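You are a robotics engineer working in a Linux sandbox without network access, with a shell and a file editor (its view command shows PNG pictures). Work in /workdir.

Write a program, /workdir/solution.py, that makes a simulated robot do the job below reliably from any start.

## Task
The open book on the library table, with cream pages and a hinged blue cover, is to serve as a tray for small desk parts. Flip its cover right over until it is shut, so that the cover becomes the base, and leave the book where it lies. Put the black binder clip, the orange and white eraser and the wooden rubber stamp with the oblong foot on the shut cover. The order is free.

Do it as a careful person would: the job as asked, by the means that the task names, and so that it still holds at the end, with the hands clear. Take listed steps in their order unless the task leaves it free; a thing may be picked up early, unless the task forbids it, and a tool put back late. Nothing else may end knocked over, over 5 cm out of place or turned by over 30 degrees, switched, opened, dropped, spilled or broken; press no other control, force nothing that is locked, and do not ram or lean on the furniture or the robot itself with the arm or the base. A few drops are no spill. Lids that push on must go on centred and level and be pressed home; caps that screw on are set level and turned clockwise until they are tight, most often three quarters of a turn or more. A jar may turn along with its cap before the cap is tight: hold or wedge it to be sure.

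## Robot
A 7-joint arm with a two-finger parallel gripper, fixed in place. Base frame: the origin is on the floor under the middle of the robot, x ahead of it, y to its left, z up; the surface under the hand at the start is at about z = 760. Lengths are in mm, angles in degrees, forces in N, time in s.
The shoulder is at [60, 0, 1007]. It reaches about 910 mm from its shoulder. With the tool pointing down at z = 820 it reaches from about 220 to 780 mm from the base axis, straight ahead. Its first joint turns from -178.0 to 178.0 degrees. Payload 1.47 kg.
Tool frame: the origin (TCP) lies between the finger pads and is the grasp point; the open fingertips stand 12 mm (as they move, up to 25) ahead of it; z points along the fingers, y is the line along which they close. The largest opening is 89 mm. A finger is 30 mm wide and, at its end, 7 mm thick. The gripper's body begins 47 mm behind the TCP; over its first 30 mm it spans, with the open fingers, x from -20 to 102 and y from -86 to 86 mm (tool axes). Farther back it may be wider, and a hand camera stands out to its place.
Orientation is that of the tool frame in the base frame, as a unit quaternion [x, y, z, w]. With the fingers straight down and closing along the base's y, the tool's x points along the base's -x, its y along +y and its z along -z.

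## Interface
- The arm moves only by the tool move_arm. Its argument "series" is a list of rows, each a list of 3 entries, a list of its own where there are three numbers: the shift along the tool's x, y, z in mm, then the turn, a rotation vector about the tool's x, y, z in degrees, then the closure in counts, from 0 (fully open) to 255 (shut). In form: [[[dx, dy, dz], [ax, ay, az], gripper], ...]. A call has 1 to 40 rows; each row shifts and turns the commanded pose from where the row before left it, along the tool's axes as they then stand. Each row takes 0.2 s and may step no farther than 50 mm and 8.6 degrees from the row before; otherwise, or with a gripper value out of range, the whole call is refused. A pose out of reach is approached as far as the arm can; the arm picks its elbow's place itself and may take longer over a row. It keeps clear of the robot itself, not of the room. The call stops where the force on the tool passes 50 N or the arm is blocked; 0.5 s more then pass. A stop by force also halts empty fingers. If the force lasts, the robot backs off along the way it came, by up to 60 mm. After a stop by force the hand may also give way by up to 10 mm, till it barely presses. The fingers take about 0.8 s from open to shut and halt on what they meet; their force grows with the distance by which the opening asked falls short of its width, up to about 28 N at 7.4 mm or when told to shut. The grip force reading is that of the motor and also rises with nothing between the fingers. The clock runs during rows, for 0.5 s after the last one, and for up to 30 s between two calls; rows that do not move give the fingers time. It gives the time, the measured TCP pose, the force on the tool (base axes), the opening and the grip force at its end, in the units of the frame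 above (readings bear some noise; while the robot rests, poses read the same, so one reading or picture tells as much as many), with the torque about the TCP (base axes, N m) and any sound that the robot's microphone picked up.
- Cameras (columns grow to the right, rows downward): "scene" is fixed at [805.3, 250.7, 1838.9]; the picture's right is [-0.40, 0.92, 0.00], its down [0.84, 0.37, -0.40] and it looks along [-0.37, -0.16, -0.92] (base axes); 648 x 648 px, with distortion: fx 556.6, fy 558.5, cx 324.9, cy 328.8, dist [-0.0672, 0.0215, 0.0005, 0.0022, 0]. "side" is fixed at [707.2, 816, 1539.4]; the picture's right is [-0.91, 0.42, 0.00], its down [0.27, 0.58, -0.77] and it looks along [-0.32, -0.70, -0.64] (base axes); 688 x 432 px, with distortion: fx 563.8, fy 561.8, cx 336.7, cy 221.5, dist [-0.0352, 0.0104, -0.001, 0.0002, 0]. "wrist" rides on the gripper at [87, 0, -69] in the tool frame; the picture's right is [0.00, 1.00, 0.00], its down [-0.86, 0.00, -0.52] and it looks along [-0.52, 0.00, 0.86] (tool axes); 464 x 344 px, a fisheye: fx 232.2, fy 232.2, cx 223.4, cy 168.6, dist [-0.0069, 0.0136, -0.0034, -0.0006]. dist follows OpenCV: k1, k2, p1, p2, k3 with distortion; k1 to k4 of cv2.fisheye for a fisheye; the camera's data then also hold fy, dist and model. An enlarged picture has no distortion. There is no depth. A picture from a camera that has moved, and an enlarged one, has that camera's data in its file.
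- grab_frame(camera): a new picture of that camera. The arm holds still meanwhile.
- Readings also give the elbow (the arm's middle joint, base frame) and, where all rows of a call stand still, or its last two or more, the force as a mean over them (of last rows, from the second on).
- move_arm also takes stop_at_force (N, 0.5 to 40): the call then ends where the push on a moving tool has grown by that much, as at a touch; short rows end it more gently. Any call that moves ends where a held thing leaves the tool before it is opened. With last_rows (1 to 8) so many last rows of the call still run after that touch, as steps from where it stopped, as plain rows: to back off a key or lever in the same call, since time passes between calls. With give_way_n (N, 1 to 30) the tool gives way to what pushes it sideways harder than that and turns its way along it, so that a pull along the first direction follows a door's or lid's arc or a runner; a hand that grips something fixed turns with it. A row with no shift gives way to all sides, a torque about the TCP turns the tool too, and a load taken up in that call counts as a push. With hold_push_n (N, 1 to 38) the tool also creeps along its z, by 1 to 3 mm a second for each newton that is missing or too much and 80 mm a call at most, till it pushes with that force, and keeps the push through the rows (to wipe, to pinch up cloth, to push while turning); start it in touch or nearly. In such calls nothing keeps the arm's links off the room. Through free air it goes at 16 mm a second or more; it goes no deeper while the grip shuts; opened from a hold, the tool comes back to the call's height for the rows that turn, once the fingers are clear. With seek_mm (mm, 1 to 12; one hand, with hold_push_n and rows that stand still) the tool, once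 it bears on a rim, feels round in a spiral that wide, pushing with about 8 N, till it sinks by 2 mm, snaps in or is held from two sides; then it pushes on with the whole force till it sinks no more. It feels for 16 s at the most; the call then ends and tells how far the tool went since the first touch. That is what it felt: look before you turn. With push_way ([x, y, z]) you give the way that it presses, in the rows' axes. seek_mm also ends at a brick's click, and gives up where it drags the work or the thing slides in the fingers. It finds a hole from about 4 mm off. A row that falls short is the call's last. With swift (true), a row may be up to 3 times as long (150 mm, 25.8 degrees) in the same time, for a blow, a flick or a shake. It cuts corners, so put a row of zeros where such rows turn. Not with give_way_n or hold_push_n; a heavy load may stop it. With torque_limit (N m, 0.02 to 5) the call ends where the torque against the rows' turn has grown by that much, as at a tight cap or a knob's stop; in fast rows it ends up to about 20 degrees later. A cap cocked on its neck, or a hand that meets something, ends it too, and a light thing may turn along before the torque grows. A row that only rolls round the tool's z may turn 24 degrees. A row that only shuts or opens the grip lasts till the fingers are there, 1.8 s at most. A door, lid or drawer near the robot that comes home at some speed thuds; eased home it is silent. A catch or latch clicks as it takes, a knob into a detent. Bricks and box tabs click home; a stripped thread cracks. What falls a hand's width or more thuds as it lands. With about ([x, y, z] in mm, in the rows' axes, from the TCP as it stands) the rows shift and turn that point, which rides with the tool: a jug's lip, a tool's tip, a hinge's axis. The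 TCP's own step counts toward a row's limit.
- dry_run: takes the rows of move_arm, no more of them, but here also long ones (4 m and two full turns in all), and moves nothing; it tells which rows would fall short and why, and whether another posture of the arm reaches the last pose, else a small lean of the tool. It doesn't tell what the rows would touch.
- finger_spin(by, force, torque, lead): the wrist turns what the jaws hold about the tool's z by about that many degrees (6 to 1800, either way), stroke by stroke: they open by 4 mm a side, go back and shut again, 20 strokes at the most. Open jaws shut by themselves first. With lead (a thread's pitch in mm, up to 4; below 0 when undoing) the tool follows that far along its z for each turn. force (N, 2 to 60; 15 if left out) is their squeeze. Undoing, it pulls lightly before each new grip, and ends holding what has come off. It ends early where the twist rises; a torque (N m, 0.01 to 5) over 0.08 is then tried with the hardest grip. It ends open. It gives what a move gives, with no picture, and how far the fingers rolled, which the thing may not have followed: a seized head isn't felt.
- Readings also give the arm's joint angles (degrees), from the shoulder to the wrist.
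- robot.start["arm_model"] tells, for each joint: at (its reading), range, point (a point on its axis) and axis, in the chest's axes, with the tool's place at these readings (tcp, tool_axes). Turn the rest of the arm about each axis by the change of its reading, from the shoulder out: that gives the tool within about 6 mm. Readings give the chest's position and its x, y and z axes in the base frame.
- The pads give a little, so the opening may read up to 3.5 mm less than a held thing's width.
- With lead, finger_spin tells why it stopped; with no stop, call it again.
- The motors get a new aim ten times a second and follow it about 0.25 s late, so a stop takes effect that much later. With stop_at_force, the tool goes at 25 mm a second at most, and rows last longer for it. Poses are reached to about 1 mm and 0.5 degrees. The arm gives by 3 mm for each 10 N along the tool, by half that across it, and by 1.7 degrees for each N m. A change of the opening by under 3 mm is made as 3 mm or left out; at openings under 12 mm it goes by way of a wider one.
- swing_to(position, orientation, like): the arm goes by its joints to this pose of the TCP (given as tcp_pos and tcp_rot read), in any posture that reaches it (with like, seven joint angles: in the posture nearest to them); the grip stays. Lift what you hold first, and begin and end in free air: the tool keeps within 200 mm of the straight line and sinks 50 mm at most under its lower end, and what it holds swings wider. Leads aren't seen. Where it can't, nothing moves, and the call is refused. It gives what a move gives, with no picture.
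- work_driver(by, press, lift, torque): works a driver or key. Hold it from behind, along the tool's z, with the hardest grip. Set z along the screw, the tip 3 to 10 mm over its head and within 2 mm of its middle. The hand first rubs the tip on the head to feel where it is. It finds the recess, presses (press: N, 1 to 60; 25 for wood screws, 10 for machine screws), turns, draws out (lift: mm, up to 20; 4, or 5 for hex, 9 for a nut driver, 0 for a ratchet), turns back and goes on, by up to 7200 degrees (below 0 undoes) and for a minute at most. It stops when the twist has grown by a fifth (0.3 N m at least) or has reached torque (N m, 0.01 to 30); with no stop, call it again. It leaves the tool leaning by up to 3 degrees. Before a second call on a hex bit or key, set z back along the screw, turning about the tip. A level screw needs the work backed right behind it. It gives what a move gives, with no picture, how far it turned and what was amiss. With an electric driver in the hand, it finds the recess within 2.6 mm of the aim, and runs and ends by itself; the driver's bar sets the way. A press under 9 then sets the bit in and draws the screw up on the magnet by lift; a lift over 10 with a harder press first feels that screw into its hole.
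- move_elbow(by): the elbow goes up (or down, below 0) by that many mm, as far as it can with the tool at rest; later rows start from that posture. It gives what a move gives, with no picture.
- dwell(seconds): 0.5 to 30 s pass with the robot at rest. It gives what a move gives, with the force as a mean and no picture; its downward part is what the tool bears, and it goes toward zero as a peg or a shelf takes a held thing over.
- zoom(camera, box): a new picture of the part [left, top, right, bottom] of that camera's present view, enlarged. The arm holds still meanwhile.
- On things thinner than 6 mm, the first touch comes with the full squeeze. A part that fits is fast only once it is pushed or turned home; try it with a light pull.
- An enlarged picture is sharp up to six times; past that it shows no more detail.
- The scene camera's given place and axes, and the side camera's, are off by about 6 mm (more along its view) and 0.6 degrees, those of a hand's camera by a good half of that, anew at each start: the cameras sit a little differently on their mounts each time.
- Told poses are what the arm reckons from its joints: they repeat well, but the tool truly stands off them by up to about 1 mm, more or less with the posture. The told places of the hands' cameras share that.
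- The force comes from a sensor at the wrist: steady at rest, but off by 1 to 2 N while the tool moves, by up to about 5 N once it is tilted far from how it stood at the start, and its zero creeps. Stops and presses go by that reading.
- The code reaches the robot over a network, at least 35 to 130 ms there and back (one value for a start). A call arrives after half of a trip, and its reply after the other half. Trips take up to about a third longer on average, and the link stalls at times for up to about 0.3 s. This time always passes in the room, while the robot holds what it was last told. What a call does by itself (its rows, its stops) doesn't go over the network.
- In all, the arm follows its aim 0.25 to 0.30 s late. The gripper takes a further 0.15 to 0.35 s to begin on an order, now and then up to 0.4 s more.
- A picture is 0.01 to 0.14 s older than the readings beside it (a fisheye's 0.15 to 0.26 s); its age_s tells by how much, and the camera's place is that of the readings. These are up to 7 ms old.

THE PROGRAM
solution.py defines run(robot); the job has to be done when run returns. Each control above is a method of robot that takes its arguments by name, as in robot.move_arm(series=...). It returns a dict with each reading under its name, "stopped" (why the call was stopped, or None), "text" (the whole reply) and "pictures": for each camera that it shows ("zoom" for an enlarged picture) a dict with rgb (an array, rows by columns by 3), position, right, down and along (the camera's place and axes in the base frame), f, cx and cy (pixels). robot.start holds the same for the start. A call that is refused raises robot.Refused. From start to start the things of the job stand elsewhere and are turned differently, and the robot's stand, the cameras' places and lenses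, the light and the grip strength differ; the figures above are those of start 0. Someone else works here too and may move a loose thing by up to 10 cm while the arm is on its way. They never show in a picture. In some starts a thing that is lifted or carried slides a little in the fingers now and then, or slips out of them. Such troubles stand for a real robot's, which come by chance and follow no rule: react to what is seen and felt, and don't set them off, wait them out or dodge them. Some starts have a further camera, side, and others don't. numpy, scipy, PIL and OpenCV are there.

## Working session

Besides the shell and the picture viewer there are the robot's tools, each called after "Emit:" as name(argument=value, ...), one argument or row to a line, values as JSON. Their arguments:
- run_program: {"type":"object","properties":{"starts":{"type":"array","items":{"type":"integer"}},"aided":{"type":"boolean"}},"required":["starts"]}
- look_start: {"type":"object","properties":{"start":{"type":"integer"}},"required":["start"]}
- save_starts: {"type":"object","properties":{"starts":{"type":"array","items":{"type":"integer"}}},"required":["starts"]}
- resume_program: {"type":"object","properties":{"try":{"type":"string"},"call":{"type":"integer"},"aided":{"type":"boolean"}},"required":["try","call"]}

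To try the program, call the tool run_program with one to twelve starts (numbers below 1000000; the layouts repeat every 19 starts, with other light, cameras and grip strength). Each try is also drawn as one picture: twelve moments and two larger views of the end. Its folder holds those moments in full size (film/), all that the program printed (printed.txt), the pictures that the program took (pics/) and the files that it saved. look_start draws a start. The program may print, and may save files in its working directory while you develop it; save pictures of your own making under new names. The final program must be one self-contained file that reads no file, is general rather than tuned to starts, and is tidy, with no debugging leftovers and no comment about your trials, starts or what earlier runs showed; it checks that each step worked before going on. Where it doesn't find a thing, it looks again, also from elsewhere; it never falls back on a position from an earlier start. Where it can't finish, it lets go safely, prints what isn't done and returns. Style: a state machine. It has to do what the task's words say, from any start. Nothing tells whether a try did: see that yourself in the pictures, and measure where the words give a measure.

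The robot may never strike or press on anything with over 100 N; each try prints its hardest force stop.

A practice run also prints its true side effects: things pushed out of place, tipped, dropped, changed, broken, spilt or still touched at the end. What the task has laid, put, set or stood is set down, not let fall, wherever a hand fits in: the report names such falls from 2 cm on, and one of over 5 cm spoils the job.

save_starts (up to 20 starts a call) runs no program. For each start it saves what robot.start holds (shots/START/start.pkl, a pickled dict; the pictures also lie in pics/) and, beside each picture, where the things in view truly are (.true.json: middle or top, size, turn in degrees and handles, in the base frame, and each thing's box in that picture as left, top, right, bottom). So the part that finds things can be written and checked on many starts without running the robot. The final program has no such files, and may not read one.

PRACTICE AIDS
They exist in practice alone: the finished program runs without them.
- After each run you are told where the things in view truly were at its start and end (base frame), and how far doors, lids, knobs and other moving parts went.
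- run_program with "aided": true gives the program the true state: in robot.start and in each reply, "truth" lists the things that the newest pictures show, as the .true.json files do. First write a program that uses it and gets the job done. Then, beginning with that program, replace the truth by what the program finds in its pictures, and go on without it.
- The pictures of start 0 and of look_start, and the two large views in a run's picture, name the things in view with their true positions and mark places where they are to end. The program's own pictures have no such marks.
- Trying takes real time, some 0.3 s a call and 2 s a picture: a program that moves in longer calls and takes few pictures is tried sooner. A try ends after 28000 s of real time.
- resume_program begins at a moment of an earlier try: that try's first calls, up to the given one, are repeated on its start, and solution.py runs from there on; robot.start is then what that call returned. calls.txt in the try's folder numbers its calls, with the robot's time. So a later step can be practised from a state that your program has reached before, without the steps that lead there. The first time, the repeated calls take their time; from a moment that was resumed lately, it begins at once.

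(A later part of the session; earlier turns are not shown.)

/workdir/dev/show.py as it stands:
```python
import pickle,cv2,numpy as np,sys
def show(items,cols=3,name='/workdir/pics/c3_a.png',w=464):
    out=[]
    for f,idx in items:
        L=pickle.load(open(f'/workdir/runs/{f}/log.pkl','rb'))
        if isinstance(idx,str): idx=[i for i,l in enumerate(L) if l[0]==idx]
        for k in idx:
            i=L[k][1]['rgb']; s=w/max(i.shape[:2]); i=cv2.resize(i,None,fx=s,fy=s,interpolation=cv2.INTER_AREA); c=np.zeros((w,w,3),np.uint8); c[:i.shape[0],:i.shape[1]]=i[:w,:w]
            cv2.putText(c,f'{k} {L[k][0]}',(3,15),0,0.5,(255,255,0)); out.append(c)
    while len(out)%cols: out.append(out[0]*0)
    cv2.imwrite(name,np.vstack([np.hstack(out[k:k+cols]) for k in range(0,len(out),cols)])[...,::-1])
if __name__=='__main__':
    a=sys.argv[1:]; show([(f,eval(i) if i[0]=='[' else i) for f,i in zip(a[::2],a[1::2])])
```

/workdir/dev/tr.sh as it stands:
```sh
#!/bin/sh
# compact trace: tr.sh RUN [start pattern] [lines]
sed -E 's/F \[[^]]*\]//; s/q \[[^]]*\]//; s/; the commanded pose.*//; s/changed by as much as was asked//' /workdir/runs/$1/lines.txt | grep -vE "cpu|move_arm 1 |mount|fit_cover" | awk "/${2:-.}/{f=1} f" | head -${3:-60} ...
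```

Emit:
run_program(
  starts=[19,20,24,26],
  aided=true,
)

```text
start 19: the program ran to its end; ended at 185 s after 142 calls; force stops 0; side effects: eraser tipped; picture: runs/016_start19/film.png
truly, at the start (base frame, mm): book cover middle [390.0, 375.0, 883.0], turned to 185.0 degrees (shut 0.0, open 185.0); binder clip middle [745.0, -38.0, 768.0], turned -167.0 degrees; eraser middle [626.0, -43.0, 766.0], turned -17.0 degrees; rubber stamp middle [763.0, -211.0, 799.0], turned 118.0 degrees
truly, at the end (base frame, mm): book cover middle [486.0, 279.0, 882.0], turned to -0.0 degrees (shut 0.0, open 185.0); binder clip middle [745.0, -38.0, 768.0], turned -167.0 degrees; eraser middle [625.0, -43.0, 791.0], turned -90.0 degrees; rubber stamp middle [763.0, -211.0, 799.0], turned 118.0 degrees; book middle [482.0, 280.0, 869.0], turned -46.0 degrees; lid middle [443.0, 267.0, 847.0], turned -45.0 degrees; biscuit tin middle [443.0, 267.0, 802.0], turned -45.0 degrees
truly, parts that move: book cover turns from 0 (shut) to 185 (open) degrees: 185 at the start, -0 to 185 on the way, -0 at the end; kitchen scale tare button slides from 0 (shut) to 2 (open) mm: -0 at the start, -0 to -0 on the way, -0 at the end
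{'eraser': ('sleeve end', False), 'binder clip': ('back', False), 'rubber stamp': ('short side', False)}
FIND_PART: the arm fell short of its goal
INSPECT: the arm fell short of its goal
INSPECT: the arm fell short of its goal
INSPECT: the arm fell short of its goal
INSPECT: the arm fell short of its goal
INSPECT: the arm fell short of its goal
INSPECT: the arm fell short of its goal
INSPECT: the arm fell short of its goal
INSPECT: the arm fell short of its goal
INSPECT: the arm fell short of its goal
INSPECT: the arm fell short of its goal
INSPECT: the arm fell short of its goal
INSPECT: the arm fell short of its goal
INSPECT: the arm fell short of its goal
INSPECT: the arm fell short of its goal
INSPECT: the arm fell short of its goal
INSPECT: the arm fell short of its goal
INSPECT: the arm fell short of its goal
INSPECT: the arm fell short of its goal
INSPECT: the arm fell short of its goal
INSPECT: the arm fell short of its goal
INSPECT: the arm fell short of its goal
INSPECT: the arm fell short of its goal
INSPECT: the arm fell short of its goal
INSPECT: the arm fell short of its goal
INSPECT: the arm fell short of its goal
Not done: the eraser is not on the cover; the binder clip is not on the cover; the rubber stamp is not on the cover
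pr fb ca sh in fp ai ai gr ca se fp re in re in re in re in re in re in re in re in re in re in re in re in re in re in re in re in re in re in re in re in re in re in re in re in re in

start 20: the program ran to its end; ended at 337 s after 205 calls; force stops 0; side effects: eraser tipped; picture: runs/016_start20/film.png
truly, at the start (base frame, mm): book cover middle [354.0, 481.0, 883.0], turned to 185.0 degrees (shut 0.0, open 185.0); binder clip middle [738.0, -7.0, 768.0], turned 64.0 degrees; eraser middle [486.0, 114.0, 766.0], turned -164.0 degrees; rubber stamp middle [521.0, 260.0, 799.0], turned 23.0 degrees; lid middle [408.0, 373.0, 848.0], turned -45.0 degrees
truly, at the end (base frame, mm): book cover middle [451.0, 385.0, 882.0], turned to -0.0 degrees (shut 0.0, open 185.0); binder clip middle [413.0, 350.0, 902.0], turned 45.0 degrees; eraser middle [487.0, 114.0, 791.0], turned 15.0 degrees; rubber stamp middle [458.0, 388.0, 921.0], turned 135.0 degrees; book middle [446.0, 386.0, 869.0], turned -46.0 degrees; lid middle [408.0, 373.0, 847.0], turned -45.0 degrees; biscuit tin middle [408.0, 373.0, 802.0], turned -45.0 degrees
truly, parts that move: book cover turns from 0 (shut) to 185 (open) degrees: 185 at the start, -0 to 185 on the way, -0 at the end; kitchen scale tare button slides from 0 (shut) to 2 (open) mm: -0 at the start, -0 to -0 on the way, -0 at the end; middle table drawer slides from 0 (shut) to 281 (open) mm: 0 at the start, 0 to 0 on the way, 0 at the end; kettle switch turns from 0 (shut) to 14 (open) degrees: 0 at the start, 0 to 0 on the way, 0 at the end
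{'eraser': ('sleeve end', False), 'binder clip': ('back', False), 'rubber stamp': ('label up', False)}
AIM: no way to take the eraser where it lies
AIM: no way to take the eraser where it lies
AIM: no way to take the eraser where it lies
AIM: no way to take the eraser where it lies
cannot lay binder clip
GRIP: the binder clip was not between the fingers
Not done: the eraser is not on the cover
pr fb ca sh in fp ai ai gr ca se fp ai re in fp ai fp ai re in fp ai re in fp ai re in fp in fp ai ai gr fp ai ai gr ca se in fp ai ai gr ca se fp ai ai gr ca se fp ai ai gr ca se in

start 24: the program ran to its end; ended at 230 s after 125 calls; force stops 0; side effects: eraser tipped; picture: runs/016_start24/film.png
truly, at the start (base frame, mm): book cover middle [354.0, 410.0, 883.0], turned to 185.0 degrees (shut 0.0, open 185.0); binder clip middle [568.0, -36.0, 768.0], turned -38.0 degrees; eraser middle [662.0, 46.0, 766.0], turned 142.0 degrees; rubber stamp middle [870.0, -92.0, 799.0], turned 1.0 degrees; book middle [446.0, 316.0, 870.0], turned -45.0 degrees; lid middle [408.0, 302.0, 848.0], turned -45.0 degrees; biscuit tin middle [408.0, 302.0, 802.0], turned -45.0 degrees
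truly, at the end (base frame, mm): book cover middle [451.0, 314.0, 882.0], turned to -0.0 degrees (shut 0.0, open 185.0); binder clip middle [414.0, 278.0, 901.0], turned -135.0 degrees; eraser middle [663.0, 44.0, 791.0], turned 90.0 degrees; rubber stamp middle [458.0, 317.0, 921.0], turned -46.0 degrees; book middle [446.0, 315.0, 869.0], turned -46.0 degrees; lid middle [408.0, 302.0, 847.0], turned -45.0 degrees; biscuit tin middle [408.0, 302.0, 802.0], turned -45.0 degrees
truly, parts that move: book cover turns from 0 (shut) to 185 (open) degrees: 185 at the start, -0 to 185 on the way, -0 at the end; kitchen scale tare button slides from 0 (shut) to 2 (open) mm: -0 at the start, -0 to -0 on the way, -0 at the end; middle table drawer slides from 0 (shut) to 281 (open) mm: 0 at the start, 0 to 0 on the way, 0 at the end; kettle switch turns from 0 (shut) to 14 (open) degrees: 0 at the start, 0 to 0 on the way, 0 at the end
{'eraser': ('sleeve end', False), 'binder clip': ('back', False), 'rubber stamp': ('label up', False)}
cannot lay binder clip
cannot lay rubber stamp
Not done: the eraser is not on the cover
pr fb ca sh in fp ai ai gr ca se fp in fp ai ai gr ca se in fp ai ai gr ca se in

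start 26: the program ran to its end; ended at 173 s after 96 calls; force stops 0; side effects: none; picture: runs/016_start26/film.png
truly, at the start (base frame, mm): book cover middle [354.0, 410.0, 883.0], turned to 185.0 degrees (shut 0.0, open 185.0); binder clip middle [508.0, 40.0, 768.0], turned -174.0 degrees; eraser middle [806.0, 7.0, 766.0], turned 87.0 degrees; rubber stamp middle [706.0, -139.0, 799.0], turned -103.0 degrees; book middle [446.0, 316.0, 870.0], turned -45.0 degrees; lid middle [408.0, 302.0, 848.0], turned -45.0 degrees; biscuit tin middle [408.0, 302.0, 802.0], turned -45.0 degrees
truly, at the end (base frame, mm): book cover middle [451.0, 314.0, 882.0], turned to -0.0 degrees (shut 0.0, open 185.0); binder clip middle [413.0, 276.0, 902.0], turned 45.0 degrees; eraser middle [492.0, 356.0, 878.0], turned 134.0 degrees; rubber stamp middle [459.0, 319.0, 921.0], turned -45.0 degrees; book middle [446.0, 315.0, 869.0], turned -46.0 degrees; lid middle [408.0, 302.0, 847.0], turned -45.0 degrees; biscuit tin middle [408.0, 302.0, 802.0], turned -45.0 degrees
truly, parts that move: book cover turns from 0 (shut) to 185 (open) degrees: 185 at the start, -0 to 185 on the way, -0 at the end; kitchen scale tare button slides from 0 (shut) to 2 (open) mm: -0 at the start, -0 to -0 on the way, -0 at the end; kettle switch turns from 0 (shut) to 14 (open) degrees: 0 at the start, 0 to 0 on the way, 0 at the end; middle table drawer slides from 0 (shut) to 281 (open) mm: 0 at the start, 0 to 0 on the way, 0 at the end
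{'eraser': ('left side', False), 'binder clip': ('back', False), 'rubber stamp': ('short side', False)}
cannot lay eraser
cannot lay binder clip
cannot lay rubber stamp
Done: the book is shut, with all three parts on it.
pr fb ca sh in fp ai ai gr ca se in fp ai ai gr ca se in fp ai ai ai gr ca se in
```

```bash
cd /workdir && awk '/>> carry eraser/{f=1} f' runs/016_start19/lines.txt | grep -v cpu | head -24 | cut -c1-330; echo; dev/tr.sh 016_start20 "set_down eraser" 40; echo;  dev/tr.sh 016_start24 "set_down eraser" 40
```

```text
>> carry eraser call 42 pic 19
   call 43 move_arm 21 82.0 [600.1, -44.0, 818.1] F [-0.1, 0.1, -0.4] w 22.0 q [2, 18, -8, 138, 171, 41, -173]  
>> set_down eraser call 43 pic 19
   call 44 move_arm 26 86.4 [602.4, -44.2, 792.3] F [-0.3, -0.1, 0.5] w 22.0 q [5, 23, -11, 137, 171, 45, -172] stopped in row 20: the force on the tool changed by as much as was asked; the commanded pose now lies on the row's line, as far along as the tool got 
   call 45 move_arm 1 87.8 [602.4, -44.3, 792.3] F [-0.1, -0.1, 0.0] w 38.0 q [5, 22, -10, 137, 171, 45, -172]  
   call 46 move_arm 4 89.2 [552.3, -43.6, 815.9] F [0.0, 0.2, -0.2] w 38.0 q [5, 12, -12, 148, 170, 45, -174]  
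   call 47 move_arm 1 91.0 [552.1, -44.0, 816.0] F [-0.2, 0.2, 0.0] w 88.8 q [5, 12, -12, 148, 170, 45, -174]  
>> find_part eraser call 47 pic 19
   call 48 move_arm 16 94.9 [551.7, -37.3, 1015.5] F [-0.2, 0.0, 0.1] w 88.8 q [126, -32, -103, 91, 138, -66, -147]  
   call 51 move_arm 4 96.6 [557.4, -43.2, 1016.4] F [-0.3, 0.2, -0.1] w 88.8 q [127, -34, -104, 89, 137, -66, -148]  
   call 54 move_arm 4 98.3 [549.9, -38.8, 1015.6] F [0.0, 0.0, 0.3] w 88.8 q [125, -32, -102, 91, 137, -66, -147]  
   call 56 move_arm 6 100.2 [543.9, -0.4, 1136.4] F [0.1, -0.1, 0.0] w 88.8 q [130, -28, -97, 74, 141, -78, -154]  
   call 58 move_arm 12 103.3 [478.3, 242.7, 1135.7] F [-0.1, -0.2, 0.0] w 88.8 q [160, -29, -96, 75, 139, -78, -152]  
   call 60 move_arm 13 106.8 [550.9, -39.0, 1015.4] F [-0.2, 0.1, 0.1] w 88.8 q [125, -31, -104, 91, 139, -64, -148]  
   call 62 move_arm 11 109.7 [479.5, -241.7, 1136.1] F [-0.2, 0.0, 0.1] w 88.8 q [101, -26, -101, 74, 144, -76, -156]  
   call 64 move_arm 11 112.8 [554.1, -39.8, 1016.1] F [-0.3, 0.0, 0.1] w 88.8 q [127, -32, -105, 89, 139, -66, -148]  
   call 66 move_arm 21 117.3 [322.5, 379.2, 1125.4] F [-0.2, -0.1, 0.0] w 88.8 q [176, -28, -88, 83, 140, -76, -150]  ['out of reach, approached as far as the arm can: row 19 (row 19: joint 1 at its end (1 is at the shoulder); short by 18.0 mm and 2.0 degrees)']
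>> recover eraser call 66 pic 29
   call 67 move_arm 4 118.8 [310.0, 360.5, 1175.2] F [-0.2, 0.1, -0.3] w 88.8 q [176, -27, -84, 76, 141, -84, -152]  
   call 68 move_arm 1 119.5 [309.9, 360.4, 1175.3] F [-0.2, 0.1, 0.1] w 88.8 q [176, -27, -84, 76, 141, -84, -152]  
>> inspect call 68 pic 29
   call 69 move_arm 9 121.6 [424.7, 275.3, 1142.7] F [-0.1, 0.1, 0.2] w 88.8 q [175, -38, -92, 65, 134, -95, -150]  ['out of reach, approached as far as the arm can: row 7 (row 7: joint 1, 6 at its end (1 is at the shoulder); short by 9.0 mm and 1.0 degrees)']
   cover err [0.7, 0.6, 0.8] shut True mount [-1.7, -1.4, 5.0, -0.3, -0.2, -0.2] tin ([445.1, 266.8, 847.8], 97) []
>> recover eraser call 69 pic 29

>> set_down eraser call 42 pic 19
   call 43 move_arm 26 82.8 [509.8, 120.3, 795.2]  w 22.0  stopped in row 20: the force on the tool 
   call 45 move_arm 4 85.7 [546.9, 129.7, 833.3]  w 38.0   
>> find_part eraser call 46 pic 19
   call 47 move_arm 16 91.6 [414.3, 94.4, 1016.3]  w 88.7   
   fit eraser sleeve end q0.63 [497.2, 45.4, 791.0] [('sleeve', 254), ('bare e', 85), ('left s', -138)] ('err', [10.2, -68.6, 0.0], 'tilt', 90)
>> aim eraser call 49 pic 21
>> recover eraser call 49 pic 21
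   call 50 move_arm 4 94.5 [395.7, 89.2, 1067.4]  w 88.7   
>> inspect call 51 pic 21
   call 52 move_arm 12 98.4 [421.5, 357.4, 1135.1]  w 88.7   
   call 56 swing_to 0 101.0 [421.2, 357.6, 1135.2]  w 88.7   
>> find_part eraser call 56 pic 24
   call 57 move_arm 12 104.0 [422.0, 104.9, 1016.4]  w 88.7   
   fit eraser sleeve end q0.57 [487.7, 50.8, 791.0] [('sleeve', 266), ('bare e', 51), ('left s', -162)] ('err', [0.7, -63.2, 0.0], 'tilt', 90)
   call 61 move_arm 4 106.2 [421.3, 105.9, 1015.4]  w 88.7   
   fit eraser sleeve end q0.50 [513.6, 20.7, 791.0] [('sleeve', 97), ('bare e', 61), ('left s', 21)] ('err', [26.6, -93.3, 0.0], 'tilt', 90)
   call 65 move_arm 4 108.4 [417.2, 100.8, 1016.5]  w 88.7   
   fit eraser upright q0.64 [541.3, -47.8, 766.0] [('uprigh', 262), ('sleeve', 243), ('left s', 178)] ('err', [54.3, -161.8, -25.0], 'tilt', 90)
>> aim eraser call 67 pic 32
   call 69 move_arm 18 115.2 [539.4, -48.5, 875.6]  w 49.6   
   plan w 22 50 tilt 0 roll 44 89 over -228 -> upright [-0.0, -56.0, 6.0]
>> find_part eraser call 70 pic 33
   call 71 move_arm 14 118.8 [466.6, -40.2, 990.8]  w 49.6   
   fit eraser sleeve end q0.91 [487.0, 113.0, 791.0] [('sleeve', 663), ('bare e', 432), ('left s', 232)] ('err', [0.0, -1.0, 0.0], 'tilt', 90)
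>> aim eraser call 73 pic 35
>> recover eraser call 73 pic 35
   call 74 move_arm 4 121.7 [447.9, -38.4, 1042.6]  w 49.6   
>> inspect call 75 pic 35
   call 76 move_arm 17 127.2 [420.2, 357.1, 1134.0]  w 88.7   
>> find_part eraser call 79 pic 38
   call 80 move_arm 12 131.0 [421.4, 105.2, 1015.7]  w 88.7   
   fit eraser sleeve end q0.59 [488.4, 50.1, 791.0] [('sleeve', 236), ('bare e', 65), ('left s', -152)] ('err', [1.4, -63.9, 0.0], 'tilt', 90)
   call 84 move_arm 4 133.2 [422.0, 104.7, 1015.6]  w 88.7   
   fit eraser left side q0.61 [404.7, -1.8, 771.0] [('left s', 197), ('right ', 197), ('sleeve', 116)] ('err', [-82.3, -115.8, -20.0], 'tilt', 90)
>> aim eraser call 86 pic 43
>> recover eraser call 86 pic 43
   call 87 move_arm 4 136.5 [403.4, 99.4, 1068.0]  w 88.7   
>> inspect call 88 pic 43
   call 89 move_arm 12 140.4 [421.9, 357.0, 1133.2]  w 88.7   

>> set_down eraser call 42 pic 19
   call 43 move_arm 27 87.6 [638.7, 43.9, 791.2]  w 22.1  stopped in row 21: the force on the tool 
   call 45 move_arm 4 90.2 [588.3, 44.2, 814.5]  w 38.1   
>> find_part eraser call 46 pic 19
   call 47 move_arm 16 96.4 [587.7, 39.4, 1015.7]  w 89.0   
   call 50 move_arm 4 98.2 [605.7, 29.9, 1016.2]  w 89.0   
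   call 53 move_arm 4 100.4 [588.2, 29.0, 1016.1]  w 89.0   
   call 55 move_arm 5 102.1 [543.4, 0.3, 1136.0]  w 89.0   
   call 57 move_arm 5 104.3 [587.3, 39.9, 1015.2]  w 89.0   
   call 59 move_arm 15 108.1 [476.4, 363.1, 996.9]  w 89.0   
   call 61 move_arm 8 110.4 [478.5, 241.5, 1135.9]  w 89.0   
   call 63 move_arm 11 113.8 [588.6, 37.8, 1015.2]  w 89.0   
   call 65 move_arm 14 117.3 [476.8, -241.3, 1137.8]  w 89.0   
   call 67 move_arm 14 121.2 [587.5, 40.4, 1014.0]  w 89.0   
   call 69 move_arm 19 125.7 [301.2, 418.1, 1136.6]  w 89.0   
   call 71 move_arm 19 130.4 [590.4, 36.9, 1016.6]  w 89.0   
   call 73 move_arm 21 135.3 [300.9, -418.8, 1136.8]  w 89.0   
   call 75 move_arm 21 140.6 [589.2, 38.4, 1017.2]  w 89.0   
   call 77 move_arm 15 144.5 [741.7, 350.6, 979.4]  w 89.0   
>> inspect call 78 pic 36
   call 79 move_arm 15 148.2 [417.2, 287.7, 1136.0]  w 89.0   
   call 83 swing_to 0 150.6 [417.1, 287.9, 1135.6]  w 89.0   
>> find_part binder clip call 83 pic 39
   call 84 move_arm 15 154.2 [511.1, -40.6, 993.8]  w 89.0   
   fit binder clip upright q0.90 [566.6, -35.6, 768.0] [('uprigh', 875)] ('err', [-1.4, 0.4, 0.0], 'tilt', 0)
>> aim binder clip call 86 pic 41
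   call 88 move_arm 15 161.4 [557.0, -46.4, 876.4]  w 60.2   
   fit binder clip upright q0.92 [567.4, -36.8, 768.0] [('uprigh', 1112)] ('err', [-0.6, -0.8, 0.0], 'tilt', 0)
   plan w 32 60 tilt 0 roll -56 84 over -212 -> upright [-0.0, 56.0, 8.0]
>> aim binder clip call 90 pic 43
   call 92 move_arm 4 164.2 [558.1, -48.7, 875.2]  w 60.2   
   plan w 32 60 tilt 0 roll -57 84 over -211 -> upright [-0.0, 56.0, 8.0]
>> grip binder clip call 92 pic 43
   call 93 move_arm 18 168.4 [558.4, -47.9, 785.5]  w 60.2   
>> carry binder clip call 95 pic 44
   call 96 move_arm 23 175.6 [412.5, 291.4, 945.4]  w 32.0   
>> set_down binder clip call 96 pic 44
   call 97 move_arm 27 180.1 [406.5, 291.0, 919.6]  w 32.0  stopped in row 20: the force on the tool 
   call 99 move_arm 4 182.9 [416.7, 296.2, 973.6]  w 48.0   
>> inspect call 100 pic 44
```

```bash
cd /workdir/dev && python show.py 016_start20 "[19,20,31,32,33,34]" 016_start24 "[19,21,22]"
```

```text
(no output)
```

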